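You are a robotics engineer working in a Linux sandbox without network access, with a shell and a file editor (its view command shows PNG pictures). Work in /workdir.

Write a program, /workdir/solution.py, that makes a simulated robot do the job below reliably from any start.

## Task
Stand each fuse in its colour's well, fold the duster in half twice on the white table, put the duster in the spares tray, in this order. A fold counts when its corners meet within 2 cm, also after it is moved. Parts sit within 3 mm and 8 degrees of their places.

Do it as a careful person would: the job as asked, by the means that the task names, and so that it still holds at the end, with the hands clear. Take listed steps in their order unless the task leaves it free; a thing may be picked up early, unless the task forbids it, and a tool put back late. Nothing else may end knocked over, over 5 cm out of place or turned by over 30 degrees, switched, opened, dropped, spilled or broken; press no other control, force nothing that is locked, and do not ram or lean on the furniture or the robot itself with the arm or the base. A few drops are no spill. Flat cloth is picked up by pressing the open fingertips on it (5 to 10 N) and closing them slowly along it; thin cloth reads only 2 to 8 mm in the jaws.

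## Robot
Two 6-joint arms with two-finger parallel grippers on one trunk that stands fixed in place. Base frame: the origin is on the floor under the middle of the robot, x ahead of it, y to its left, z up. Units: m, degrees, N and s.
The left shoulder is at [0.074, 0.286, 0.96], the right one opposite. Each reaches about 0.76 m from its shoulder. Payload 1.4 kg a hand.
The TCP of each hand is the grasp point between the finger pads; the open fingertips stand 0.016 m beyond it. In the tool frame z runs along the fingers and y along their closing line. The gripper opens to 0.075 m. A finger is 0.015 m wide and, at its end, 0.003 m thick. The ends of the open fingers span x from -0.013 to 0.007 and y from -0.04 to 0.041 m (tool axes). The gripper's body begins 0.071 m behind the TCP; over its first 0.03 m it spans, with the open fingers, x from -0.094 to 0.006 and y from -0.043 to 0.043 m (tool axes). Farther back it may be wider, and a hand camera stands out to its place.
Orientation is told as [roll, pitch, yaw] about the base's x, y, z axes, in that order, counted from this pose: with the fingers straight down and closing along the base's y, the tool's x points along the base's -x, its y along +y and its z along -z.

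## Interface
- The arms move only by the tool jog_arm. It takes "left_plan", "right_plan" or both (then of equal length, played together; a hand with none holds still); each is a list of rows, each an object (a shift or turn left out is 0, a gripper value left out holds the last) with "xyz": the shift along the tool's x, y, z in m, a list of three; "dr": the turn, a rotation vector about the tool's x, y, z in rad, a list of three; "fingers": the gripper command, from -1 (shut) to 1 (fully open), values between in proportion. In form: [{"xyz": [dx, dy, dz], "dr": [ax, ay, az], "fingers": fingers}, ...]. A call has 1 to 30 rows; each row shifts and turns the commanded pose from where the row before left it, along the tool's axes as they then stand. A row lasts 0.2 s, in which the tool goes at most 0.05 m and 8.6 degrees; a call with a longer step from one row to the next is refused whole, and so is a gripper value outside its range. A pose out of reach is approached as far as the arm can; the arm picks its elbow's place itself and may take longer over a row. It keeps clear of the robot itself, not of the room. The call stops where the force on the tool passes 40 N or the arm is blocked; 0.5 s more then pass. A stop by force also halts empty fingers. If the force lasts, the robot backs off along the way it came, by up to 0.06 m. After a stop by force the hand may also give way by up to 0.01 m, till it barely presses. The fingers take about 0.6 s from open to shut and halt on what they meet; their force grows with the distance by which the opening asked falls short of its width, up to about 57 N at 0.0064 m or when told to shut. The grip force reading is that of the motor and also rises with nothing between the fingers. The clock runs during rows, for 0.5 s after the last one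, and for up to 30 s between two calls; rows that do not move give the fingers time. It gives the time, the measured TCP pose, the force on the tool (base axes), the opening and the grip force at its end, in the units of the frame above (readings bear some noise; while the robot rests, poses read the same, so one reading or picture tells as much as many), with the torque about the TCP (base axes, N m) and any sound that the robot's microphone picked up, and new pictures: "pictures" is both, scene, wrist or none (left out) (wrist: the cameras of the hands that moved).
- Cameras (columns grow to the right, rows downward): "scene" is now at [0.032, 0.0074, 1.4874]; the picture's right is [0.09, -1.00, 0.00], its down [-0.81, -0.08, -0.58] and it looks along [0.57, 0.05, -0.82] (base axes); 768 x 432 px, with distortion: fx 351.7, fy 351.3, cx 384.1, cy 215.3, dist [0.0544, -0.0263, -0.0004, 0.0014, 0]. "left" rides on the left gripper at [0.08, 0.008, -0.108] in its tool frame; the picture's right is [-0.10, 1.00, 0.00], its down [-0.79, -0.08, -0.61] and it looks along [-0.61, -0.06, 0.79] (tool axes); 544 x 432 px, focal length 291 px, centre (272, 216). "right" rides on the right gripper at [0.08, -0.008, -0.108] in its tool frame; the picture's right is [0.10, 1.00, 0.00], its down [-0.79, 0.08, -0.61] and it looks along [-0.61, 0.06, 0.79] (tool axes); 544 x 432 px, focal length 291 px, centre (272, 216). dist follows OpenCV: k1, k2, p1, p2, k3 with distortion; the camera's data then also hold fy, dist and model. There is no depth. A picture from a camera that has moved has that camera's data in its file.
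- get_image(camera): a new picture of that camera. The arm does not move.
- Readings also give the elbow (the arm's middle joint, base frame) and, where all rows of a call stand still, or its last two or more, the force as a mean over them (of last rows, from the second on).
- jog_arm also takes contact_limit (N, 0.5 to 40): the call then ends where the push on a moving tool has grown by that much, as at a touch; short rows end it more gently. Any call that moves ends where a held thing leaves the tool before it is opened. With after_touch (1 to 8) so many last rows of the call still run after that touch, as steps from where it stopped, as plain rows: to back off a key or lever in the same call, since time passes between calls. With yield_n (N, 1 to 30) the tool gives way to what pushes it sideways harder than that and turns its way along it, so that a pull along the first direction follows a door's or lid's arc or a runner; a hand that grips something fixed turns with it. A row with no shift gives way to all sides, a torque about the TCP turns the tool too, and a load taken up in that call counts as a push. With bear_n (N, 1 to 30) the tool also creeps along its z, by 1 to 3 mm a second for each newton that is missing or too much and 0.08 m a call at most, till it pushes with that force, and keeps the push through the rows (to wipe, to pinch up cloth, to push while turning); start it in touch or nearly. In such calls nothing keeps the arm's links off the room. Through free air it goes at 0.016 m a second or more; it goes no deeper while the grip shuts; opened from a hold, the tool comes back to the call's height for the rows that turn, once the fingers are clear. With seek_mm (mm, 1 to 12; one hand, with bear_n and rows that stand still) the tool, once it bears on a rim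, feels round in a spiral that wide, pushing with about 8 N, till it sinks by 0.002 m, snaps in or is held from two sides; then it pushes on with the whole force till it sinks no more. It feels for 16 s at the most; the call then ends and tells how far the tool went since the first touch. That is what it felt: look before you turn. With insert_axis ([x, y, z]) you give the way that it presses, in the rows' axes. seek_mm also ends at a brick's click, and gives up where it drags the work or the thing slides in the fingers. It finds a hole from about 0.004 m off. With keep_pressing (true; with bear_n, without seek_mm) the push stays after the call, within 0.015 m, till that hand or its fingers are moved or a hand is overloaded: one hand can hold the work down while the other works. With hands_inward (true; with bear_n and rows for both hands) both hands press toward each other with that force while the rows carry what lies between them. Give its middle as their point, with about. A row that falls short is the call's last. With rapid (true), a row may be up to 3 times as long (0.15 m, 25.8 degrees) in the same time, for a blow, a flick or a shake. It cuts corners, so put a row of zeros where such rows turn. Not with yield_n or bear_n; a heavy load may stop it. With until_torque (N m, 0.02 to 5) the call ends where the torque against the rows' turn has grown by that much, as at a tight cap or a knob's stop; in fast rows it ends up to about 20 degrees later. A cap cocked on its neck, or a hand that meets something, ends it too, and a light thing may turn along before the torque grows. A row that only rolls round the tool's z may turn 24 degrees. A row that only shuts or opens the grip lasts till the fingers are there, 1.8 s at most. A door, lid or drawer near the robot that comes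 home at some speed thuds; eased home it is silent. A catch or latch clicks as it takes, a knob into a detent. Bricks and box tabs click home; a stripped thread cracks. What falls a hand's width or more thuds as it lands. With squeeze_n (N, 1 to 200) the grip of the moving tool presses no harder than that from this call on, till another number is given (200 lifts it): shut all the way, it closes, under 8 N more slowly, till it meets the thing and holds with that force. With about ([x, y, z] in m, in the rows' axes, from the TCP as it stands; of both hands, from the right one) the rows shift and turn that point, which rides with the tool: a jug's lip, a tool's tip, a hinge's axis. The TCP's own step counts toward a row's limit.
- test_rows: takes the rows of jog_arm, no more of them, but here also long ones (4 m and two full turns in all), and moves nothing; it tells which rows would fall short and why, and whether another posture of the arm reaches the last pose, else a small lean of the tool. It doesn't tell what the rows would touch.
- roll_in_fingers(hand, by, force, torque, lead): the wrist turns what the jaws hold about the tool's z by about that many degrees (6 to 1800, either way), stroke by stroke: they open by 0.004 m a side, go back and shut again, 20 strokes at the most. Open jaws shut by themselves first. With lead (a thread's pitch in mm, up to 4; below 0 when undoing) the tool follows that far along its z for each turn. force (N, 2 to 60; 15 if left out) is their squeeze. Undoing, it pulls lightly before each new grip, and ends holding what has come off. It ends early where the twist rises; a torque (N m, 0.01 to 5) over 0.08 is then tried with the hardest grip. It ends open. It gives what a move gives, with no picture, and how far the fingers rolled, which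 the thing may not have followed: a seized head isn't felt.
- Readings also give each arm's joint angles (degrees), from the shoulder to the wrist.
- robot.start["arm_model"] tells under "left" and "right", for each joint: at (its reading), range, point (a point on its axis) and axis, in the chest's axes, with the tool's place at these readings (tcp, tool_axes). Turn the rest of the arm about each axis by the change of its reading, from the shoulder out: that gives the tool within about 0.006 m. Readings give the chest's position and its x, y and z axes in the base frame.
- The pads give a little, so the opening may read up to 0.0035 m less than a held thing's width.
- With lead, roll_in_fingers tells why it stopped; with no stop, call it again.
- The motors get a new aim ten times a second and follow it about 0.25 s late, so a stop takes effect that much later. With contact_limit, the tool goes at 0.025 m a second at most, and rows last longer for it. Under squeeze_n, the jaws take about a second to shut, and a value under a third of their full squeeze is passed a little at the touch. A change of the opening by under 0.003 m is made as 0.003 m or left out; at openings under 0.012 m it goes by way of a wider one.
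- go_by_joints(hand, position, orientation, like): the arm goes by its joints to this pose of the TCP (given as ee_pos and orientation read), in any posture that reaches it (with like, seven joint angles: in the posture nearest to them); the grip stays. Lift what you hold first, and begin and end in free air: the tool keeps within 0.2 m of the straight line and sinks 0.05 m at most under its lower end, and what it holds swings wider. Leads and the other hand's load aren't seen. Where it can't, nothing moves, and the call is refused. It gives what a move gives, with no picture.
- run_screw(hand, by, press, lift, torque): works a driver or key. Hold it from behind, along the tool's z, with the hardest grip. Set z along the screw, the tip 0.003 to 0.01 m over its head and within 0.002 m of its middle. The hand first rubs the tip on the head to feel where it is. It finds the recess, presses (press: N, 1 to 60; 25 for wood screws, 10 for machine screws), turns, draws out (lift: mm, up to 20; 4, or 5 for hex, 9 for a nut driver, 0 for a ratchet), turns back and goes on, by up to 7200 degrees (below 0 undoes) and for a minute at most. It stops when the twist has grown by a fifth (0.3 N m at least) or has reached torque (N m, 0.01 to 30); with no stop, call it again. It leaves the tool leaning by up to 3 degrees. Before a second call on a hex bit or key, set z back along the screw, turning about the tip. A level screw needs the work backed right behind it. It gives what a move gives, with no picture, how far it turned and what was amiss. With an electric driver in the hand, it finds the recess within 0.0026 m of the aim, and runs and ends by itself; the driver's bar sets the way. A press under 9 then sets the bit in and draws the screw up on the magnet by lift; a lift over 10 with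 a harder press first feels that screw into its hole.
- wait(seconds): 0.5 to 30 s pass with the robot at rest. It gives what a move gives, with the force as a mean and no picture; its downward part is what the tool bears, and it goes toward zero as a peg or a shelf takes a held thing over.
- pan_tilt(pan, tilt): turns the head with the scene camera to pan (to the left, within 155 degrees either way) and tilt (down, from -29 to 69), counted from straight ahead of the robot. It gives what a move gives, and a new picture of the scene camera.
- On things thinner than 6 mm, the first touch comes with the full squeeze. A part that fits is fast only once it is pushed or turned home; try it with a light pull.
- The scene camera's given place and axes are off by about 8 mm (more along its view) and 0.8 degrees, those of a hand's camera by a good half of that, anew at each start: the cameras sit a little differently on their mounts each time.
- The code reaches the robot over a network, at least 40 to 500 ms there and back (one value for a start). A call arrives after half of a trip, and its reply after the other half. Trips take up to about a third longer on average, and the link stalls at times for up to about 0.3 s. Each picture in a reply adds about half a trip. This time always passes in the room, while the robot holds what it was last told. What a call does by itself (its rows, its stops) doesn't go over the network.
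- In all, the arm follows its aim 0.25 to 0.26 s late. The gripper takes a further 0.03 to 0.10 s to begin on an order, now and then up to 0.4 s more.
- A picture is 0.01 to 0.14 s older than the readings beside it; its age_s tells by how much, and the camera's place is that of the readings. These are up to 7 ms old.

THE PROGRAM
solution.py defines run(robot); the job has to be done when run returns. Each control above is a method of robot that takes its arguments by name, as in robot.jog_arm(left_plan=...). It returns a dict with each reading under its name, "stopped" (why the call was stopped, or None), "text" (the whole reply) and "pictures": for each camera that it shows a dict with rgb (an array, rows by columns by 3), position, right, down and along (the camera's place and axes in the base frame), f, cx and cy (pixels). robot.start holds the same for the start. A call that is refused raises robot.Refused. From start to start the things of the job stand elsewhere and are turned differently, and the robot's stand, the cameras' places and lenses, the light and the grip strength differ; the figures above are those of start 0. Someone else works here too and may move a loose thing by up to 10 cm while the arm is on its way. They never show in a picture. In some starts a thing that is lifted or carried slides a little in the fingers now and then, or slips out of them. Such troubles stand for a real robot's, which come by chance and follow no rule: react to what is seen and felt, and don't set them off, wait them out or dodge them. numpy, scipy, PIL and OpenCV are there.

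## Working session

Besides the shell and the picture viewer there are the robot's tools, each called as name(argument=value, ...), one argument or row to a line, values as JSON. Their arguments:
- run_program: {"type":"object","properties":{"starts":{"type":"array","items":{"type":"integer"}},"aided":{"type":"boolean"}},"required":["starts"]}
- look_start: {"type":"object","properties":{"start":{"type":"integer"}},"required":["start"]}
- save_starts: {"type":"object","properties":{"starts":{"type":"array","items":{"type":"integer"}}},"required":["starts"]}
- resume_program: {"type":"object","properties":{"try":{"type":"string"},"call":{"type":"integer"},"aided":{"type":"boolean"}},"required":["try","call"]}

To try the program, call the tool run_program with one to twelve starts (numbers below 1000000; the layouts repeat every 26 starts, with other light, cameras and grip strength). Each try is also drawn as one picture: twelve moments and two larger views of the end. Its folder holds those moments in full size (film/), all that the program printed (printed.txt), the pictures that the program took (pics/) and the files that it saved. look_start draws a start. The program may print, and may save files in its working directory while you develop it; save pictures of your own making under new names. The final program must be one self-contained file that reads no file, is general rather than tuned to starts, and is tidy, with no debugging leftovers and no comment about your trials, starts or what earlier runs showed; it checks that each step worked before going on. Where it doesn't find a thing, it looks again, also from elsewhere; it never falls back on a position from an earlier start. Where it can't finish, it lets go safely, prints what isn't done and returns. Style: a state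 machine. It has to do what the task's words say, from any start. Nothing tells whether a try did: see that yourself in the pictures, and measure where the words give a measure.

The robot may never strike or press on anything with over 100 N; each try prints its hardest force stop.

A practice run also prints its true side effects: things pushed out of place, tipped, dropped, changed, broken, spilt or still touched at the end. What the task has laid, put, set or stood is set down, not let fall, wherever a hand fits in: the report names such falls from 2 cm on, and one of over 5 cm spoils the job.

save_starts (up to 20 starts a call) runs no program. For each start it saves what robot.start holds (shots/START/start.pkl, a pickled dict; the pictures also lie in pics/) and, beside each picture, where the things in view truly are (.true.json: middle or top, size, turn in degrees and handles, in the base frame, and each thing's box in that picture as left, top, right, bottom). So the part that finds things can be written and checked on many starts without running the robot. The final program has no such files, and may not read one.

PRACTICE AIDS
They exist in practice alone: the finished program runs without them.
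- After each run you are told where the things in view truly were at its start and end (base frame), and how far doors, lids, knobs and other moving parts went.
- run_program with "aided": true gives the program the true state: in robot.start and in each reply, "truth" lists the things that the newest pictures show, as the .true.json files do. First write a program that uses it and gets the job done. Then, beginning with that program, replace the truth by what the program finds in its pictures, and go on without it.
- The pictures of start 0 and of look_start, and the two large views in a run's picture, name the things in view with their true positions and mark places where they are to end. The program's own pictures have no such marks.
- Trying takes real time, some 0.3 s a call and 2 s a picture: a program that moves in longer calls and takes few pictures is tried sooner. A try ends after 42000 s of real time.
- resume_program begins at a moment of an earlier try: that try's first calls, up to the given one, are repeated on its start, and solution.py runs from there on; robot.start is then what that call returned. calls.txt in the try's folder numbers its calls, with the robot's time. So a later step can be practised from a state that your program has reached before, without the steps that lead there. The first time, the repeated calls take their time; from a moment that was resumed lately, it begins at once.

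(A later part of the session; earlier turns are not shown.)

```bash
cd /workdir && cat src/f_cloth_job.py
```

```text
    # ------------------------------------------------------------------------ handling cloth

    def holds_cloth(self, hands=HANDS):
        return all(0.0006 < self.rig.opening(hand) < 0.016 for hand in hands)

    def close_look(self, hand, guess, height=0.0, play=0):
        """A corner of the duster as a hand's own camera places it, or None."""
        guess = Corner(at_level(guess.tip, self.felt[hand] + height), guess.bearing)
        corner = Outline(self.rig.look(hand), guess.tip, 0.12, 0.001).square_corner(guess, play)
        note('  corner', hand, corner and (np.round(1e3 * corner.tip, 1), np.round(1e3 * (corner.tip - guess.tip)), corner.bearing - guess.bearing, corner.plainness))
        return corner

    def hover(self, pinches, height=0.06):
        self.rig.travel({hand: within_reach(hand, *tips_at(*pinch.spot(Pinch.OPENING, height)))
                         for hand, pinch in pinches.items()},
                        self.level(height + 0.04), opening=Pinch.OPENING)

    def approach(self, corners, plan, height=0.0):
        """Hover over corners and see them from close by; gives the pinches planned for them."""
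        self.hover({hand: plan(hand, corner) for hand, corner in corners.items()})
        seen = {hand: self.close_look(hand, corner, height, 18) for hand, corner in corners.items()}
        return {hand: plan(hand, seen[hand]) for hand in seen} if all(seen.values()) else None

    def pinch_up(self, pinches):
        """Press the open fingertips down and close them slowly; tells whether they hold cloth."""
        rig = self.rig
        rises = rig.press({hand: pinch.spot(Pinch.OPENING) for hand, pinch in pinches.items()},
                          Pinch.FORCE)
        if rises is None:
            return False
        for hand, pinch in pinches.items():
            pinch.pin = pinch.pin + rises[hand] * UP
            self.felt[hand] = pinch.pin[2] - pinch.thickness
        widths = np.linspace(Pinch.OPENING, 0.015, 8)[1:]
        rig.move({hand: [pressing(hand, *pinch.spot(width), Pinch.FORCE) for width in [*widths, 0.004]]
                  for hand, pinch in pinches.items()}, opening=[*widths, 0], onward=True)
        for hand in pinches:
            if rig.opening(hand) > 0.009 or rig.reply[hand + '_gripper_force'] < 30:
                rig.grip([hand], 0)
        note('   closed', {h: (round(1e3 * rig.opening(h), 1), p.lean, np.round(1e3 * (rig.fingertips(h) - p.pin)))
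                           for h, p in pinches.items()})
        return self.holds_cloth(pinches)

    def lead(self, spots, **options):
        """Lead each hand's fingertips through its spots (point, axes), as near as they reach."""
        return self.rig.move({hand: [within_reach(hand, *tips_at(*spot)) for spot in way]
                              for hand, way in spots.items()}, **options)

    def sweep(self, path, step, yaws=None, **options):
        """Lead both hands abreast over the bench: path gives depth, half their span and height."""
        self.lead({hand: [(self.bench.point(depth, side * half, height), tool((yaws or self.yaws)[hand]))
                          for depth, half, height in path] for hand, side in SIDE.items()}, step=step, **options)

    def let_go(self, hands=HANDS, opening=0.06):
        """Open the fingers and lift them off the cloth."""
        rig = self.rig
        rig.grip(hands, opening)
        self.lead({hand: [(rig.fingertips(hand) + rise * UP, rig.pose(hand)[1]) for rise in (0.002, 0.06)]
                   for hand in hands}, step=0.012, onward=True)

    def drop_step(self):
        """Lower whatever cloth is held onto the table and let go, to begin anew from how it lies."""
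        rig = self.rig
        low = {hand: [(at_level(rig.fingertips(hand), self.level(0.03)), rig.pose(hand)[1])]
               for hand in HANDS if self.holds_cloth([hand])}
        if low:
            self.lead(low, step=0.02)
        self.let_go()
        return self.survey_duster

    # -------------------------------------------------------------------------------- duster

    def choose_places(self):
        """Choose the bench (the middle of the near edge of the spread duster), and the place for
        the second fold (the near right corner of the strip): both near, but well on the table."""
        def on_table(point):
            return self.tray.over_table(point, 0.02)

        benches = [Frame([x, y, self.tray.table], yaw) for x, y, yaw in itertools.product(
            np.arange(0.3, 0.45, 0.005), np.arange(0.18, 0.3, 0.01), range(2, 16, 2))]
        self.bench = min((bench for bench in benches if on_table(bench.point(-0.01, -0.19)) and on_table(bench.point(-0.01, 0.19)) and min(
            self.tray.clearance(bench.point(depth, -0.19)) for depth in (0, 0.18, 0.3)) > 0.05),
            key=lambda bench: bench.origin @ [1, 0.5, 0] + 0.001 * bench.yaw, default=None)
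        places = [Frame([x, y, self.tray.table], 15) for x, y in itertools.product(
            np.arange(0.385, 0.45, 0.005), np.arange(0.08, 0.15, 0.005))]
        self.place = next((place for place in places if self.tray.clearance(place.origin) > 0.2
                           and on_table(place.origin) and on_table(place.point(0, DUSTER_SIDE))), None)
        if not (self.bench and self.place):
            raise Trouble('there is no room within reach to fold the duster')
        note('bench', self.bench.origin, self.bench.yaw, self.place.origin)
        self.felt = dict.fromkeys(HANDS, self.tray.table)
        return self.survey_duster

    def survey_duster(self):
        """See from the head how the duster lies, and so whether the last step has worked."""
        self.park(['left'])
        self.park()
        view = self.rig.look('scene')
        outline = Outline(view, self.bench.point(0.2, -0.1), 0.6)
        if outline.area < 0.008:
            self.turn_head(self.attempt('find the duster', 5))
            return self.survey_duster
        self.duster, depth, width = outline.box(self.place.yaw)
        whole = abs(outline.area / (depth * width) - 1) < 0.08
        note('survey', self.duster.origin, self.duster.yaw, 'size', depth, width, outline.area / (depth * width))
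        self.corners = {hand: outline.farthest(self.duster.yaw + 135 * SIDE[hand]) for hand in HANDS}
        halved = [abs(size - DUSTER_SIDE / 2) < 0.035 for size in (depth, width)]
        long = abs(gap(*[corner.tip for corner in self.corners.values()]) - DUSTER_SIDE) < 0.025
        if self.folds == 2 and whole and all(halved):
            over_tray = Outline(view, self.tray.point(TRAY_BAY, 0.2, TRAY_HEIGHT), 0.5)
            note('   in tray', [1e3 * np.array([v.min(), v.max()]) for v in self.tray.local(over_tray.rim)])
            inside = self.tray.clearance(over_tray.rim).max() < 0.01
            return self.finish if inside else self.place_square
        if self.folds and whole and halved[0] and long:
            return self.place_strip
        self.folds = 0
        if depth > 0.28 and long:
            return self.pinch_edge
        self.corners = dict(zip(HANDS, sorted(outline.corners()[:2], key=lambda c: -c.tip[1])))
        return self.pinch_heap

    def pinch_heap(self):
        """Take the two corners that lie plainest."""
        def plan(hand, corner):
            ahead = heading(corner.tip - ARM_BASE[hand])
            return Pinch(hand, corner.inside(0.024), ahead + wrapped(corner.bearing - ahead, 90), 0)

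        self.attempt('spread the duster', 6)
        if len(self.corners) < 2:
            raise Trouble('no two corners of the duster lie free')
        self.pinches = self.approach(self.corners, plan)
        return self.lift_heap if self.pinches and self.pinch_up(self.pinches) else self.drop_step

    def lift_heap(self):
        """Raise the held corners, and turn them to point outward and ahead."""
        halfway = {}
        for hand, pinch in self.pinches.items():
            swing = wrapped(self.bench.yaw + 45 * SIDE[hand] - self.corners[hand].bearing)
            self.yaws[hand] = np.clip(pinch.yaw + swing, -110, 125)
            halfway[hand] = (pinch.yaw + self.yaws[hand]) / 2
        self.lead({hand: [pinch.spot(0, 0.025)] for hand, pinch in self.pinches.items()},
                  step=0.012, onward=True)
        self.sweep([(0.16, 0.13, 0.16)], 0.03, halfway)
        return self.spread if self.holds_cloth() else self.drop_step

    def spread(self):
        """Let the duster hang from its corners, and lay it down away from the robot."""
        self.sweep([(0.12, 0.15, 0.3), (0.06, 0.16, 0.39), (0, 0.16, 0.39)], 0.03)
        self.sweep([*np.linspace((0.01, 0.162, 0.35), (0.3, 0.162, 0.08), 7), (0.32, 0.162, 0.03)], 0.022)
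        self.let_go()
        return self.survey_duster

    def pinch_edge(self):
        """Take the near corners of the spread duster."""
        def plan(hand, corner):
            return Pinch(hand, corner.inside(EDGE_PINCH[hand]), corner.bearing - 90 * SIDE[hand], SIDE[hand])

        self.attempt('make the first fold', 9)
        self.insets = dict(EDGE_INSET)
        self.pinches = self.approach(self.corners, plan)
        return self.lift_edge if self.pinches and self.pinch_up(self.pinches) else self.drop_step

    def lift_edge(self):
        self.yaws = {hand: self.bench.yaw + 45 * SIDE[hand] for hand in HANDS}
        self.lead({hand: [(pinch.pin + 0.025 * UP, tool(pinch.yaw, pinch.lean))]
                   for hand, pinch in self.pinches.items()}, step=0.012, onward=True)
        if not self.holds_cloth():
            return self.drop_step
        self.sweep([(0.03, 0.16, 0.15)], 0.03)
        return self.lay_half

    def lay_half(self):
        """Let the duster hang, and lay its lower half down with the free edge toward the robot.

        Drawing the held edge taut tells how far from its corners the hands have it."""
        rig = self.rig
        self.attempt('lay the duster out', 16)
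        self.sweep([(0, 0.166, 0.3), (-0.06, 0.169, 0.405)], 0.03)
        self.sweep([(-0.04, 0.169, 0.38), *np.linspace((0.05, 0.169, 0.328), (0.27, 0.169, 0.11), 6)],
                   0.022, onward=True)
        self.sweep([(0.27, 0.186, 0.11)], 0.006, onward=True)
        self.span = gap(*[rig.fingertips(hand) for hand in HANDS])
        self.sweep([(0.27, self.span / 2 - 0.005, 0.11)], 0.008, onward=True)
        note('taut', round(1e3 * self.span), [round(1e3 * rig.opening(hand), 1) for hand in HANDS])
        return self.fold_back if self.holds_cloth() else self.drop_step

    def fold_back(self):
        """The first fold: bring the held corners back onto the free ones."""
        def spots(corners, *stages):
            """Each stage: how far round the crease (degrees), and how much slack the cloth has."""
            ways = {}
            for hand, corner in corners.items():
                crease = Frame(Frame(at_level(corner.tip, self.felt[hand]), yaw).point(
                    DUSTER_SIDE / 2, -FIRST_SHIFT - SIDE[hand] * ((DUSTER_SIDE - self.span) / 2 + SLACK)), yaw)
                radius = DUSTER_SIDE / 2 - self.insets[hand] - (hand == 'left') * max(0, 0.334 - self.span)
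                ways[hand] = [(crease.point(*(radius - slack) * toward(angle)[[0, 2, 1]]),
                               tool(yaw + 45 * SIDE[hand])) for angle, slack in stages]
            return ways

        outline = Outline(self.rig.look('scene'), self.bench.point(0.1, 0), 0.35)
        if outline.area < 0.03:
            return self.drop_step
        left, right = (outline.farthest(self.bench.yaw + 135 * SIDE[hand]).tip for hand in HANDS)
        yaw, middle = heading(left - right) - 90, (left + right) / 2
        depth, along = Frame(middle, yaw).local(outline.rim)
        crooked = np.ptp(depth[(depth < 0.06) & (np.abs(along) < 0.165)])
        note('laid', middle, yaw, gap(left, right), crooked)
        if abs(gap(left, right) - DUSTER_SIDE) > 0.035 or gap(middle, self.bench.origin) > 0.16:
            return self.drop_step
        if crooked > 0.014 and self.tries['lay the duster out'] % 4:
            return self.lay_half
        free = {hand: Corner(Frame(middle, yaw).point(0, side * DUSTER_SIDE / 2), yaw + 135 * side)
                for hand, side in SIDE.items()}
        self.lead(spots(free, (88, ARC + 0.017), (107, ARC + 0.006), (124, ARC)), step=0.016)
        seen = {}
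        for stage in (150, 0.018), (159, 0.015), (146, 0.036):
            self.lead(spots(free, stage), step=0.014)
            seen = {hand: seen.get(hand) or self.close_look(hand, free[hand]) for hand in HANDS}
            if all(seen.values()):
                break
        free = {hand: seen[hand] or free[hand] for hand in HANDS}
        self.set_down(spots(free, (167, 0.006), (172, 0.005)))
        self.duster = Frame(free['right'].tip, yaw)
        return self.check_crease

    def check_crease(self):
        """See whether the left end is doubled evenly; if not, fold again with more play there."""
        rig, yaw = self.rig, self.duster.yaw
        end = Frame(at_level(rig.fingertips('left'), self.felt['left'] + LAYER), yaw)
        near, far = end.point(0.09, -0.03), at_level(end.point(0.09, -0.085), self.level(LAYER))
        close = Outline(rig.look('left'), near, 0.16, 0.001).across(near, yaw) or 0.18
        above = Outline(rig.look('scene'), far, 0.2).across(far, yaw) or 0.19
        note('   crease left', close)
        note('   crease scene', above)
        if (abs(close - 0.18) > 0.01 or above < 0.183) and self.insets == EDGE_INSET:
            self.insets['left'] += 0.008
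            return self.lay_half
        self.let_go(opening=FULL_OPENING)
        self.folds = 1
        return self.survey_duster

    def set_down(self, spots):
        """Lead the held cloth through its spots, and to the last of them with care."""
        self.lead({hand: way[:-1] for hand, way in spots.items()}, step=0.012, onward=True)
        self.rig.arrive({hand: within_reach(hand, *tips_at(*way[-1])) for hand, way in spots.items()},
                        passes=2)
        note('   aimed', {h: np.round(1e3 * self.rig.fingertips(h), 1) for h in spots}, peek(self, spots if self.folds else []))

    def place_strip(self):
        """Slide the strip, under a fingertip at each end, to where both hands reach its right end."""
        def plan(hand, corner):
            return Pinch(hand, corner.inside(0.05), corner.bearing - 90 * SIDE[hand], 0, 2)

        rig = self.rig
        self.attempt('make the second fold', 6)
        starts = self.approach(self.corners, plan, LAYER)
        if not starts:
            return self.survey_duster
        span, strokes = gap(starts['left'].pin, starts['right'].pin), {}
        for hand, pinch in starts.items():
            start = pinch.pin + 0.03 * toward(pinch.yaw - 45 * SIDE[hand])
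            end = at_level(self.place.point(0.065, 0.036 + span * (hand == 'left')), start[2])
            yaw = heading(start + end - 2 * ARM_BASE[hand])
            strokes[hand] = start, end, tool(yaw, max(Pinch(hand, point, yaw, 0).lean for point in (start, end)) + 6 * (hand == 'right'))
        rig.travel({hand: tips_at(start + 0.04 * UP, axes) for hand, (start, _, axes) in strokes.items()},
                   self.level(0.04), opening=0)
        rises = rig.press({hand: (start, axes) for hand, (start, _, axes) in strokes.items()}, 4)
        if rises is None:
            return self.drop_step
        rig.move({hand: [pressing(hand, end + rises[hand] * UP, axes, 4)] for hand, (_, end, axes) in strokes.items()},
                 step=0.008, onward=True)
        self.let_go(opening=0)
        return self.raise_end

    def scoop(self, way):
        """Slide the right hand's lower fingertip along the table, through spots (point, axes), and
        close on the cloth that has come to lie on it; tells whether there is any."""
        rig, wide = self.rig, 0.048
        rig.travel({'right': tips_at(*jaws(*way[0], wide, 0.04))}, self.level(0.07), opening=wide)
        rises = rig.press({'right': jaws(*way[0], wide, 0)}, 1)
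        if rises is None:
            return False
        for spot in way[1:]:
            rig.move({'right': [pressing('right', *jaws(*spot, wide, rises['right']), 1)]}, step=0.006, onward=True)
            note('   slid', np.round(1e3 * (rig.fingertips('right') - jaws(*spot, wide, rises['right'])[0])), far_tip(self, jaws))
        rig.move({'right': [tips_at(*jaws(*way[-1], width, rises['right'] + 0.003)) for width in (0.032, 0.02, 0.012)]},
                 opening=[0.03, 0.014, 0], onward=True)
        rig.grip(['right'], 0)
        note('   closed', {'right': (round(1e3 * rig.opening('right'), 1), 0)}, peek(self, ['right', 'scene'][:3 - self.folds]), in_tool(self))
        return self.holds_cloth(['right'])

    def raise_end(self):
        """Pinch the strip's right end at its crease in the left hand, and raise it a little."""
        def plan(hand, corner):
            pin = Frame(corner.tip, corner.bearing + 45).point(-CREASE_INSET, CREASE_PINCH)
            pinch = Pinch(hand, at_level(pin, self.felt[hand]), corner.bearing + 45, -1, 2)
            pinch.lean += 6
            return pinch

        place = self.place
        self.lead({'left': [(place.point(0.1, 0.3, 0.1), tool(place.yaw)), (place.point(0.19, 0.25, 0.08), tool(place.yaw))],
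                   'right': [(place.point(0.02, 0, 0.11), sidelong(place.yaw + 40, 60, -70)),
                             (place.point(-0.005, -0.025, 0.07), sidelong(place.yaw + ENTRY[2], 35, -90))]})
        self.pinches = self.approach({'left': Corner(place.point(0.18, 0), place.yaw - 45)}, plan, 3 * LAYER)
        corner = self.close_look('right', Corner(place.origin, place.yaw - 135), 2 * LAYER)
        if not (corner and self.pinches and self.pinch_up(self.pinches)):
            return self.drop_step
        self.duster = Frame(at_level(corner.tip, self.felt['right']), place.yaw)
        pinch = self.pinches['left']
        self.lead({'left': [(Frame(pinch.pin, place.yaw).point(share * RAISE[0], 0, share * RAISE[1]), stance(place.yaw, pinch.lean, share * 42))
                            for share in (0.4, 1)]}, step=0.012, onward=True)
        return self.take_corners

    def take_corners(self):
        """Run a finger of the right hand under the raised end to its two corners, and take them."""
        end = self.duster
        corner = self.close_look('right', Corner(end.point(0.015, 0.003), end.yaw - 135), 2 * LAYER, 12)
        drawn = np.clip(end.local(corner.tip)[0], 0.008, 0.045) if corner else 0.018
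        note('   end', end.point(drawn, -0.008), far_tip(self, None, None), drawn)
        entry = end.local(self.rig.fingertips('left'))[0] - ENTRY[0]
        way = (entry, -0.023, ENTRY[2]), (entry, *ENTRY[1:]), (drawn + HOLD[0], *HOLD[1:])
        held = self.scoop([(end.point(depth, left), sidelong(end.yaw + by, 28, -90)) for depth, left, by in way])
        return self.fold_over if held and self.rig.opening('right') > TWO_LAYERS else self.drop_step

    def fold_over(self):
        """The second fold: lift the right end, which draws the strip along, and turn it over."""
        def spots(origins, *stages):
            """Each stage: how far left and up, and the right hand's bearing, slope and roll."""
            return {hand: [(Frame(origins[hand], yaw).point(0, left, height),
                            stance(yaw - 26, 0, 50) if hand == 'left' else sidelong(yaw + right[0], *right[1:]))
                           for left, height, right in stages] for hand in HANDS}

        def landings():
            return {'right': at_level(end.point(*LANDING), self.felt['right'] + LAND_Z['right']),
                    'left': at_level(end.point(LANDING[0] + LAND_SPAN, LAND_LEFT), self.felt['left'] + LAND_Z['left'])}

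        yaw = self.place.yaw
        grips = {hand: at_level(self.rig.fingertips(hand), self.felt[hand]) for hand in HANDS}
        self.lead(spots(grips, (-0.02, 0.05, (HOLD[2], 32, -75)), (-0.145, 0.085, (15, 35, -45)),
                        (-0.195, 0.13, (5, 35, -20)), (-0.225, 0.15, (0, 35, -10))), step=0.014, onward=True)
        outline = Outline(self.rig.look('scene'), self.place.point(0.1, 0, 0.003), 0.25)
        if outline.area < 0.012 or not self.holds_cloth():
            return self.drop_step
        end = outline.left_end(yaw)
        yaw = end.yaw
        note('   stack', end.origin, yaw, end.local(self.rig.fingertips('right')), in_tool(self))
        end = Frame(end.point(np.clip(end.local(self.rig.fingertips('right'))[0] - LANDING[0], -0.014, -0.002), 0), yaw)
        self.lead(spots(landings(), (-0.12, 0.12, (-4, 38, 30)), (-0.055, 0.075, (-6, 38, 60))), step=0.014, onward=True)
        point = at_level(end.point(0.04, -0.04), self.felt['right'] + 2 * LAYER)
        near = Outline(self.rig.look('right'), point, 0.12, 0.001).border(point, yaw + 180)
        note('   near', None if near is None else end.local(near), peek(self, ['scene']))
        if near is not None:
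            end = Frame(end.point(np.clip(end.local(near)[0], -0.015, 0.015), 0), yaw)
        self.set_down(spots(landings(), (-0.03, 0.045, (-6, 38, 60)), (-0.006, 0.014, LAND_POSE), (0, 0, LAND_POSE)))
        note('   landed', in_tool(self))
        self.slip_out('left', yaw + 90, 0.026)
        self.lead({'left': [(self.rig.fingertips('left') + 0.1 * toward(yaw + 80) + 0.02 * UP, stance(yaw - 10, 15, 45))]})
        note('   alone', in_tool(self))
        self.slip_out('right', yaw + SLIP, 0.016, np.radians(SWING) * UP)
        self.folds = 2
        return self.survey_duster

    def slip_out(self, hand, bearing, opening, swing=np.zeros(3), climb=0.15):
        """Open a hand a little, and draw its lower finger out from under the cloth."""
        rig = self.rig
        tips, axes = rig.fingertips(hand), rig.pose(hand)[1]
        rig.grip([hand], opening)
        self.lead({hand: [(tips + by * toward(bearing) + rise * UP, turn(by / 0.055 * swing) @ axes)
                          for by, rise in ((0.025, 0.015 * climb), (0.042, 0.045 * climb), (0.055, 0.06))]},
                  step=0.008, onward=True)
        note('   released', peek(self, [hand]))

    def place_square(self):
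        """Slide the folded duster into line with the bay, under the left fingertips, which stay on it."""
        rig, tray = self.rig, self.tray
        self.attempt('put the duster in the tray', 5)
        goal = Frame(tray.point(TRAY_BAY - 0.11, TRAY_HALF_WIDTH + 0.18), tray.yaw)
        start, end = (Pinch('left', at_level(frame.point(*SQUARE_PIN), self.felt['left']), frame.yaw - 30, 0, 4)
                      for frame in (self.duster, goal))
        start.lean = end.lean = max(start.lean, end.lean) + 4
        self.hover({'left': start}, 0.03)
        rises = rig.press({'left': start.spot(Pinch.OPENING)}, 4)
        if rises is None:
            return self.drop_step
        rig.move({'left': [pressing('left', *end.spot(Pinch.OPENING, rises['left']), 4)]}, step=0.012, onward=True)
        self.duster = goal
        return self.take_square

    def take_square(self):
        """Take the folded duster by its right edge, which is the second crease."""
        rig, lookout = self.rig, self.duster.point(-0.005, -0.025, 0.07)
        rig.travel({'right': tips_at(lookout, self.from_the_right([lookout], 35))}, self.level(0.12), opening=0)
        corner = self.close_look('right', Corner(self.duster.origin, self.duster.yaw - 135), 3 * LAYER, 6)
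        if not corner:
            return self.drop_step
        square = Frame(at_level(corner.tip, self.felt['right']), (corner.bearing + 135 + self.duster.yaw) / 2)
        way = [square.point(*spot) for spot in SQUARE_WAY]
        axes = self.from_the_right([point + rise * UP for point in way for rise in (0.02, 0.07)], SCOOP_SLOPE)
        self.scoop([(point, axes) for point in way])
        if rig.opening('right') > 0.007:
            lower = jaws(rig.fingertips('right'), -axes, rig.opening('right'), 0)[0]
            steep = self.from_the_right([lower + 0.01 * UP], 38)
            rig.move({'right': [tips_at(*jaws(lower, *stage, 0)) for stage in ((axes, 0.02), (steep, 0.02), (steep, 0.008))]},
                     step=0.004, opening=[0.02, 0.02, 0])
            rig.grip(['right'], 0)
            note('   closed', {'right': (round(1e3 * rig.opening('right'), 1), 0)}, peek(self, ['right']), in_tool(self))
        if not FOUR_LAYERS - 0.0003 * (self.tries['take up the folded duster'] % 3) < rig.opening('right') < 0.016:
            self.slip_out('right', heading(axes @ WRIST_IN_TOOL), 0.02)
            return self.take_square if self.attempt('take up the folded duster', 8) % 3 else self.drop_step
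        self.let_go(['left'], Pinch.OPENING)
        self.park(['left'])
        return self.stow

    def from_the_right(self, points, slope):
        """Upright-closing axes that point as far to the left as lets the right hand reach points."""
        for by in range(60, 0, -5):
            axes = sidelong(self.tray.yaw + by, slope, -90)
            if all(reachable('right', *tips_at(point, axes), elbow=30) for point in points):
                break
        note('   by', by)
        return axes

    def stow(self):
        """Draw the duster along the table, over the tray's rim and into its bay."""
        def point(left, height):
            along = np.interp(left, (0.15, first), (TRAY_BAY, depth))
            return at_level(self.tray.point(along, left), self.felt['right'] + height)

        depth, first = self.tray.local(self.rig.fingertips('right'))
        way = [point(*stage) for stage in ((first - 0.02, 0.03), (0.17, 0.065), (0.1, 0.065), (0, 0.05), (-0.035, 0.04))]
        axes = self.from_the_right(way + [point(-0.08, 0.026)], 38)
        self.lead({'right': [(stage, axes) for stage in way]}, step=0.01, onward=True)
        outline = Outline(self.rig.look('scene'), self.tray.point(TRAY_BAY, 0, 0.02), 0.3)
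        if not self.holds_cloth(['right']) or outline.area < 0.008:
            return self.drop_step
        tips, (depths, lefts) = self.tray.local(self.rig.fingertips('right')), self.tray.local(outline.rim)
        end = self.tray.point(tips[0] + np.clip(TRAY_BAY - (depths.min() + depths.max()) / 2, -0.03, 0.03),
                              np.clip(tips[1] + 0.094 - lefts.max(), -0.085, -0.045))
        note('   last', tips, self.tray.local(end), outline.box(self.tray.yaw)[0].yaw - self.tray.yaw)
        self.set_down({'right': [(at_level(end, self.felt['right'] + height), axes) for height in (0.034, 0.026)]})
        back = heading(axes @ WRIST_IN_TOOL)
        self.slip_out('right', back, 0.02, np.radians(24) * toward(back - 90), 0.5)
        return self.survey_duster

    def finish(self):
        self.to_do.clear()
```

```bash
cd /workdir && cat src/d_cloth_vision.py && cat dev/w1.py && cat dev/at.py && ls runs 2>/dev/null | tail -3; ls
```

```text
# ------------------------------------------------------------------------------------ the duster

class Corner:
    """A square corner of the duster's outline: its tip, the way that it points, and how plain it is."""

    def __init__(self, tip, bearing, plainness=1.0):
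        self.tip, self.bearing, self.plainness = np.asarray(tip, float), float(bearing), plainness

    def inside(self, depth):
        return self.tip - depth * toward(self.bearing)


class Outline:
    """The duster as one picture shows it, laid onto a level plane."""

    def __init__(self, view, middle, half=0.45, cell=0.0015):
        self.plan = Plan(middle, half, cell)
        self.rgb, self.seen = view.sample(self.plan.points), view.shows(self.plan.points, 2)
        red, green, blue = np.moveaxis(view.rgb.astype(np.float32), 2, 0)
        orange = ndimage.binary_dilation(colour_masks(view.rgb)['orange'] & (blue < 0.7 * red))
        warmth = view.sample(self.plan.points, (red - blue) * orange) * self.seen
        plain = cv2.dilate(warmth, np.ones((7, 7), np.uint8))
        labels, count = ndimage.label((warmth > 0.5 * plain) & (warmth > 25))
        sizes = np.bincount(labels.ravel(), warmth.ravel() ** 2, minlength=2)[1:]
        self.mask = ndimage.binary_fill_holes(labels == 1 + sizes.argmax())
        self.area = self.mask.sum() * cell ** 2
        rims = cv2.findContours(self.mask.astype(np.uint8), cv2.RETR_EXTERNAL, cv2.CHAIN_APPROX_NONE)[0]
        cells = rims[0][:, 0] if rims else np.zeros((0, 2), int)
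        self.rim = self.plan.point(cells)
        self.edge = self.rim[ndimage.binary_erosion(self.seen, iterations=3)[cells[:, 1], cells[:, 0]]]

    def corners(self, side=0.03):
        """The places where two straight edges of this length meet squarely, the plainest first."""
        count, found = int(side / self.plan.cell), []
        if len(self.rim) < 6 * count:
            return found
        before, after = np.roll(self.rim, count, 0) - self.rim, np.roll(self.rim, -count, 0) - self.rim
        bend = np.arctan2(np.cross(before, after)[:, 2], (before * after).sum(1)) % (2 * np.pi)
        for index in np.nonzero((bend == ndimage.minimum_filter1d(bend, count, mode='wrap'))
                                & (bend < 2.2))[0]:
            lines = []
            for way in (-1, 1):
                points = self.rim[(index + way * np.arange(3, count + 1)) % len(self.rim), :2]
                _, spread, axes = np.linalg.svd(points - points.mean(0), full_matrices=False)
                along = axes[0] * np.sign(axes[0] @ (points[-1] - points[0]))
                lines.append((points.mean(0), along, spread[1] / np.sqrt(len(points))))
            (first, one, rough), (second, other, rougher) = lines
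            angle = np.degrees(np.arccos(np.clip(one @ other, -1, 1)))
            if abs(angle - 90) < 35:
                tip = first + one * np.linalg.solve(np.array([one, -other]).T, second - first)[0]
                tip = at_level(tip, self.rim[0, 2])
                misfit = np.array([(angle - 90) / 20, rough / 0.0012, rougher / 0.0012,
                                   gap(tip, self.rim[index]) / 0.006])
                found.append(Corner(tip, heading(-one - other), np.exp(-0.5 * misfit @ misfit)))
        return sorted(found, key=lambda corner: -corner.plainness)

    def square_corner(self, guess, play=0):
        """The corner near a guess and turned from it by no more than play (degrees), or None."""
        fits = [self.fitted(Corner(guess.tip, guess.bearing + by)) for by in range(-play, play + 1, 3)]
        return max(filter(None, fits), default=None,
                   key=lambda corner: corner.plainness - 0.005 * abs(corner.bearing - guess.bearing))

    def fitted(self, guess, reach=0.045):
        """The corner near a guess, as its two edges place it, even if its tip is bent; or None."""
        rim = self.edge[np.linalg.norm(flat(self.edge - guess.tip), axis=1) < reach]
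        if len(rim) < 20:
            return None
        tip = rim[np.argmax(rim @ toward(guess.bearing))]
        normals, scatters, lengths = (toward(guess.bearing + 45), toward(guess.bearing - 45)), [], []
        for _ in range(2):
            for normal, along in (normals, normals[::-1]):
                out, back = (self.edge - tip) @ normal, (tip - self.edge) @ along
                edge = out[(back > 0.008) & (back < 0.032) & (np.abs(out) < 0.014)]
                if len(edge) < 0.012 / self.plan.cell:
                    return None
                shift = np.median(edge)
                tip = tip + shift * normal
                scatters.append(np.median(np.abs(edge - shift)))
                lengths.append(np.exp(-((out - shift)[(back > 0) & (back < 0.07)] / 0.003) ** 2).sum())
        plainness = sum(lengths[2:]) * self.plan.cell / 0.14
        return Corner(tip, guess.bearing, plainness) if max(scatters[2:]) < 0.003 else None

    def farthest(self, bearing):
        return Corner(self.rim[np.argmax(self.rim @ toward(bearing))], bearing)

    def border(self, point, bearing):
        """Where the cloth ends, going from a point on it along a bearing; None if that isn't seen."""
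        way = Frame(point, bearing)
        depth, left = way.local(self.edge)
        ahead = depth[(np.abs(left) < 0.015) & (depth > 0)]
        return way.point(np.median(ahead), 0) if len(ahead) else None

    def across(self, point, bearing):
        """How long the cloth is along a bearing, through a point on it; None if that isn't seen."""
        ends = [self.border(point, bearing + by) for by in (0, 180)]
        return None if any(end is None for end in ends) else gap(*ends)

    def left_end(self, yaw):
        """The near left corner of a strip that is turned near to a yaw, as its edges place it."""
        tip = Frame(self.farthest(yaw + 135).tip, yaw)
        points = [self.border(tip.point(depth, left), yaw + by) for depth, left, by in (
            (0.045, -0.04, 90), (0.15, -0.04, 90), (0.04, -0.11, 180), (0.04, -0.03, 180))]
        if any(point is None for point in points):
            return tip
        yaw = (heading(points[1] - points[0]) + heading(points[3] - points[2]) - 90) / 2
        end = Frame((points[0] + points[1]) / 2, yaw)
        return Frame(end.point(end.local(points[3])[0], 0), yaw)

    def box(self, yaw):
        """The rectangle that fits, turned near to a yaw: its near right corner, depth and width."""
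        yaw += wrapped(cv2.minAreaRect(self.rim[:, :2].astype(np.float32))[2] - yaw, 90)
        middle = Frame(self.plan.points[self.mask].mean(0), yaw)
        local = middle.local(self.rim)
        (near, far), (right, left) = [
            [np.median(out[(way * out > 0) & (np.abs(along) <= 0.7 * np.abs(along).max())])
             for way in (-1, 1)] for out, along in (local, local[::-1])]
        return Frame(middle.point(near, right), yaw), far - near, left - right


def jaws(point, axes, opening, rise):
    """The point between the fingertips, and their axes, where the lower one is over a point."""
    return point + axes[:, 1] * (opening + 0.0046) / 2 + rise * UP, axes


class Pinch:
    """A way of taking flat cloth: one fingertip pins it down while the outer one sweeps in to it.

    outer is 1 for the finger on the hand's left, -1 for the other, and 0 if both are to sweep."""
    OPENING, FORCE = 0.052, 7

    def __init__(self, hand, pin, yaw, outer, layers=1):
        self.thickness = layers * PRESSED_LAYER
        self.pin, self.yaw, self.outer = pin + self.thickness * UP, yaw, outer
        for self.lean in range(0, 51, 2):
            spots = self.spot(self.OPENING), self.spot(self.OPENING, 0.025), self.spot(0.02)
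            if all(reachable(hand, *tips_at(*spot), elbow=30) for spot in spots):
                break

    def spot(self, opening, rise=0.0):
        """The point between the fingertips, and axes tilted to keep the outer one on the table."""
        span = opening + 0.0046
        tilt = min(np.degrees((self.thickness + 0.00125) / span) - 1, 11)
        axes = stance(self.yaw, self.lean, self.outer * tilt)
        return self.pin + self.outer * axes[:, 1] * span / 2 + rise * UP, axes


def survey_fuses(self): return self.choose_places
Job.survey_fuses = survey_fuses
def pinch_heap(self, old=Job.pinch_heap): return old(self) if self.tries['spread the duster'] < 3 and not self.tries['make the second fold'] else None
Job.pinch_heap = pinch_heap
def place_strip(self, old=Job.place_strip): return old(self) if self.tries['make the second fold'] < 2 else None
Job.place_strip = place_strip
def place_square(self, old=Job.place_square): return old(self) if self.tries['put the duster in the tray'] < 2 and self.tray.clearance(self.duster.origin) > 0 else None
Job.place_square = place_square
TABLE = [dict(), dict(SLIP=165, SWING=0, LANDING=(0.045,-0.03), LAND_SPAN=0.106, LAND_LEFT=-0.042)]
def drop_step(self, old=Job.drop_step): return old(self) if self.folds < 2 else None
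Job.drop_step = drop_step
"""at.py RUN 'regex' offsets(comma, in pictures before(-)/after(+) the line) cols scale crop starts..."""
import sys,re,cv2,numpy as np
run,pat,offs,cols,scale,crop,*starts=sys.argv[1:]; cols=int(cols); scale=float(scale); ims=[]
nth=0
if '@' in pat: pat,nth=pat.split('@'); nth=int(nth)
for s in starts:
    d=f'/workdir/runs/{int(run):03d}_start{s}'; L=open(d+'/trace.txt').read().split('\n')
    hits=[i for i,l in enumerate(L) if re.search(pat,l)]
    if len(hits)<=(nth if nth>=0 else -nth-1): continue
    i=hits[nth]; pics=[(j,*re.match(r'\s*#(\d+) pic (\w)',l).groups()) for j,l in enumerate(L) if re.match(r'\s*#\d+ pic',l)]
    for o in map(int,offs.split(',')):
        c=[p for p in pics if p[0]<i] if o<0 else [p for p in pics if p[0]>i]
        try: _,n,cam=c[o if o<0 else o-1]
        except IndexError: continue
        im=cv2.imread(f'{d}/p{int(n):03d}{cam}.png')
        if crop!='-': x0,y0,x1,y1=map(int,crop.split(',')); im=im[y0:y1,x0:x1]
        if cam!='s': im=im[::-1,::-1]
        im=cv2.resize(im,None,fx=scale,fy=scale,interpolation=cv2.INTER_CUBIC if scale>1 else cv2.INTER_AREA); cv2.putText(im,f'{s}:{n}{cam}',(2,12),0,0.45,(255,0,0),1); ims.append(im)
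h,w=max(i.shape[0] for i in ims),max(i.shape[1] for i in ims); out=np.zeros((h*-(-len(ims)//cols),w*cols,3),np.uint8)
for k,im in enumerate(ims): out[k//cols*h:k//cols*h+im.shape[0],k%cols*w:k%cols*w+im.shape[1]]=im
cv2.imwrite('/tmp/a.png',out); print(out.shape)
067_start610
067_start616
067_start617
dev
pics
runs
shots
solution.py
src
start0
```

```bash
cd /workdir && sed -n 1,60p src/e_job.py && python dev/f6.py 67 && python dev/f6.py 66
```

```text
# ------------------------------------------------------------------------------------- the job

# Views of the wells for calibrating: yaw, lean to the left, distance, slant.
RING_VIEWS = {'right': ((0, 0, 0.28, 17), (55, 0, 0.24, 17), (95, 0, 0.25, 17), (-55, 0, 0.24, 17),
                        (0, 16, 0.24, 17), (0, -16, 0.24, 17)),
              'left': ((-60, 0, 0.42, 24), (-110, 0, 0.34, 24), (-70, 0, 0.30, 20), (-15, 0, 0.34, 24))}
# Where to look for a fuse, from the middle well: ahead, to the left.
SEARCH_PLACES = ((-0.09, 0), (-0.09, -0.14), (0.03, -0.14), (0.02, 0), (-0.09, 0.16), (0.05, 0.22), (0.16, 0), (-0.05, 0.36))
FUSE_OPENING = 0.042
EDGE_PINCH = {'left': 0.045, 'right': 0.034}
EDGE_INSET = {'left': 0.027, 'right': 0.014}
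FIRST_SHIFT, SLACK, ARC = 0.01, 0.004, 0.014
CREASE_PINCH, CREASE_INSET = 0.045, 0.022
RAISE, ENTRY, HOLD = (-0.002, 0.038), (0.06, 0.029, 55), (0.02, 0.025, 28)
LANDING, LAND_SPAN, LAND_LEFT, SLIP = (0.042, -0.039), 0.108, -0.046, 110
TWO_LAYERS, FOUR_LAYERS, SQUARE_PIN = 0.00205, 0.0032, (0.075, 0.115)
SWING = 20
SCOOP_SLOPE, SQUARE_WAY = 18, ((0.165, -0.022), (0.165, 0.032), (0.09, 0.036))
LAND_Z, LAND_POSE = {'left': 0.031, 'right': 0.022}, (-8, 38, 85)


def fuse_hold(fuse, axes):
    """The TCP for gripping a fuse: as deep as its well lets the fingers go, or the ground."""
    hold = fuse.middle + 0.0085 * UP if fuse.lies else fuse.top - 0.017 * UP
    return hold + axes @ [0.004, 0.0, 0.001]


class Job:
    """The state machine. Each state is a method that does a step and returns the next state."""

    def __init__(self, robot):
        self.rig, self.tries = Rig(robot), collections.Counter()
        self.tray = None
        self.loose, self.seated = {}, set()
        self.fuse = self.grasp = self.held = None
        self.bench = self.place = self.duster = self.corners = self.pinches = None
        self.felt, self.yaws, self.folds, self.span, self.insets = {}, {}, 0, None, None
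        self.to_do = ['stand the fuses in their wells', 'fold the duster twice',
                      'put the duster in the tray']

    def run(self, state):
        while state:
            try:
                state = state()
            except (Trouble, self.rig.robot.Refused) as trouble:
                print('Stopped:', trouble)
                state = None if state == self.give_up else self.give_up
        print('Not done: ' + '; '.join(self.to_do) if self.to_do else 'The job is done.')

    def attempt(self, what, limit):
        self.tries[what] += 1
        if self.tries[what] > limit:
            raise Trouble(f'could not {what}')
        return self.tries[what]

    def level(self, height):
        return self.tray.table + height

    def park(self, hands=HANDS):
        """Take hands out of the head's view, but not beyond the ends of the table."""
573 shift (40 -15) seen 18 jaw 3.4 inset (18 0) tip (34 -30) slid (-1 0) fin (10 -31) spread 54 z (4) yaw 16 size (197 171)
575 shift (25 -15) seen 18 jaw 2.7 inset (26 24) tip (44 -39) slid (-2 0) fin (14 -1) spread 18 z (7) yaw 16 size (191 185)
576 shift (26 -7) seen 22 jaw 2.5 inset (34 4) tip (34 -24) slid (-11 8) fin (4 1) spread 10 z (9) yaw 11 size (195 188)
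578 shift (11 -5) seen 16 jaw 2.7 inset (28 -2) tip (32 -29) slid (-1 0) fin (4 -14) spread 19 z (7) yaw 14 size (195 187)
583 shift (22 -6) seen 18 jaw 2.4 inset (30 16) tip (34 -33) slid (-9 10) fin (10 0) spread 14 z (10) yaw 8 size (197 182)
586 shift (38 -8) seen 34 jaw 2.7 inset (34 6) tip (30 -31) slid (-22 37) fin (-13 0) spread 18 z (11) yaw 16 size (192 189)
603 shift (21 -16) seen 18 jaw 2.9 inset (22 -2) tip (22 -17) slid (0 1) fin (-7 -12) spread 29 z (16) yaw 13 size (191 182)
606 shift (25 -16) seen 18 jaw 2.4 inset (16 7) tip (39 -24) slid (-9 -2) fin (23 -10) spread 61 z (8) yaw 12 size (200 183)
607 shift (32 -8) seen 25 jaw 2.5 inset (29 2) tip (25 -18) slid (-15 0) fin (-4 14) spread 17 z (10) yaw 15 size (194 189)
610 shift (26 -12) seen 36 jaw 2.6 inset (34 -2) tip (25 -20) slid (-3 -1) fin (1 8) spread 10 z (5) yaw 12 size (186 188)
616 shift (22 -16) seen 18 jaw 2.0 inset (21 8) tip (32 -22) slid (-3 0) fin (57 3) spread 91 z (4) yaw 9 size (193 183)
617 shift (25 -15) seen 18 jaw 2.1 inset (4 -2) tip (50 -22) slid (0 0) fin (45 -17) spread 89 z (4) yaw 11 size (193 175)
547 shift (19 -5) seen 19 jaw 2.5 inset (28 5) tip (33 -16) slid (-5 5) fin (-1 17) spread 21 z (6) yaw 14 size (191 197)
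549 shift (15 -7) seen 19 jaw 2.5 inset (32 16) tip (39 -26) slid (-8 6) fin (9 -2) spread 14 z (10) yaw 15 size (198 187)
551 shift (20 -6) seen 20 jaw 2.5 inset (35 7) tip (24 -26) slid (-2 0) fin (-6 -6) spread 16 z (7) yaw 11 size (192 186)
552 shift (23 -8) seen 22 jaw 2.6 inset (33 11) tip (37 -28) slid (-1 0) fin (3 -1) spread 8 z (5) yaw 10 size (193 186)
554 shift (59 -13) seen 45 jaw 2.7 inset (38 -4) tip (41 -24) slid (-2 8) fin (-15 1) spread 27 z (8) yaw 18 size (202 194)
558 shift (25 -4) seen 22 jaw 2.5 inset (28 -9) tip (18 -22) slid (-7 7) fin (-9 6) spread 17 z (7) yaw 18 size (194 191)
560 shift (21 -13) seen 20 jaw 2.5 inset (34 8) tip (19 -13) slid (-3 3) fin (-4 12) spread 17 z (13) yaw 12 size (187 189)
564 shift (31 -12) seen 25 jaw 2.6 inset (30 -5) tip (17 -15) slid (0 0) fin (-6 2) spread 12 z (5) yaw 5 size (194 190)
565 shift (18 -3) seen 17 jaw 2.4 inset (45 6) tip (47 -30) slid (-1 -1) fin (0 -13) spread 20 z (4) yaw 14 size (191 188)
```

```bash
cd /workdir && python dev/at.py 67 '^   end ' -1,1 4 0.7 - 573 606 616 617 575 603 && cat dev/rep.py | head -70
```

```text
(906, 1524, 3)
"""Offline access to a try: T = Try(run, start); T.view(n), T.corners(n), T.tips(hand, n), T.job(state)"""
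import glob, re, pickle, sys, os
src = ''.join(open(f).read() for f in sorted(glob.glob('/workdir/src/[a-y]_*.py'))) + open('/workdir/dev/wrap.py').read()
exec(src, globals())
def note(*a): pass
class Try:
    def __init__(s, run, start):
        s.d = f'/workdir/runs/{int(run):03d}_start{start}'; s.start = start; s.run = run
        s.log = pickle.load(open(s.d + '/log.pkl', 'rb')); s.trace = open(s.d + '/trace.txt').read(); s.lines = s.trace.split('\n')
        s.states = [l.split() for l in open(s.d + '/states.txt')]
        s.rig = Rig.__new__(Rig); s.rig.__dict__.update(_load(s.states[-1][2])[2])
    def job(s, name, k=0):
        j = Job.__new__(Job); j.__dict__.update(_load([r for r in s.states if r[1] == name][k][2])[1]); j.rig = s.rig; return j
    def at(s, n):
        r = {}
        for k in range(max(1, n - 6), n + 1): r.update(s.log.get(k, (0, 0, {}))[2])
        s.rig.reply = r; return s.rig
    def view(s, n):
        (c, p), = s.log[n][2]['pictures'].items()
        v = View({**p, 'rgb': cv2.imread(f'{s.d}/p{n:03d}{c[0]}.png')[:, :, ::-1].copy()}); rig = s.at(n)
        return v.moved(rig.head_errors[:3], rig.head_errors[3:]) if c == 'scene' else rig.models[c].true_view(v, *rig.reading(c))
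    def corners(s, n):
        for k in range(n, 0, -1):
            for t in s.log.get(k, (0, 0, {}))[2].get('truth') or []:
                if t['name'] == 'duster': return np.array(t['own_corners'])
    def pics(s, pattern, cam='', nth=0):
        """Pictures before and after the line."""
        i = [i for i, l in enumerate(s.lines) if re.search(pattern, l)][nth]
        P = [(j, int(m[1])) for j, l in enumerate(s.lines) for m in [re.match(r'\s*#(\d+) pic ' + cam, l)] if m]
        return [n for j, n in P if j < i], [n for j, n in P if j > i]
def tries(*runs):
    for run in runs:
        for d in sorted(glob.glob(f'/workdir/runs/{int(run):03d}_start*'), key=lambda d: int(d.split('start')[-1])):
            if os.path.exists(d + '/log.pkl'): yield Try(run, int(d.split('start')[-1]))
mm = lambda v: np.round(1e3 * np.asarray(v, float)).astype(int)
def mosaic(ims, cols, scale=1, path='/tmp/a.png'):
    h, w = max(i.shape[0] for i in ims), max(i.shape[1] for i in ims); out = np.zeros((h * -(-len(ims) // cols), w * cols, 3), np.uint8)
    for k, im in enumerate(ims): out[k // cols * h:k // cols * h + im.shape[0], k % cols * w:k % cols * w + im.shape[1]] = im
    cv2.imwrite(path, cv2.resize(out[:, :, ::-1], None, fx=scale, fy=scale, interpolation=cv2.INTER_AREA if scale < 1 else cv2.INTER_CUBIC))
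```

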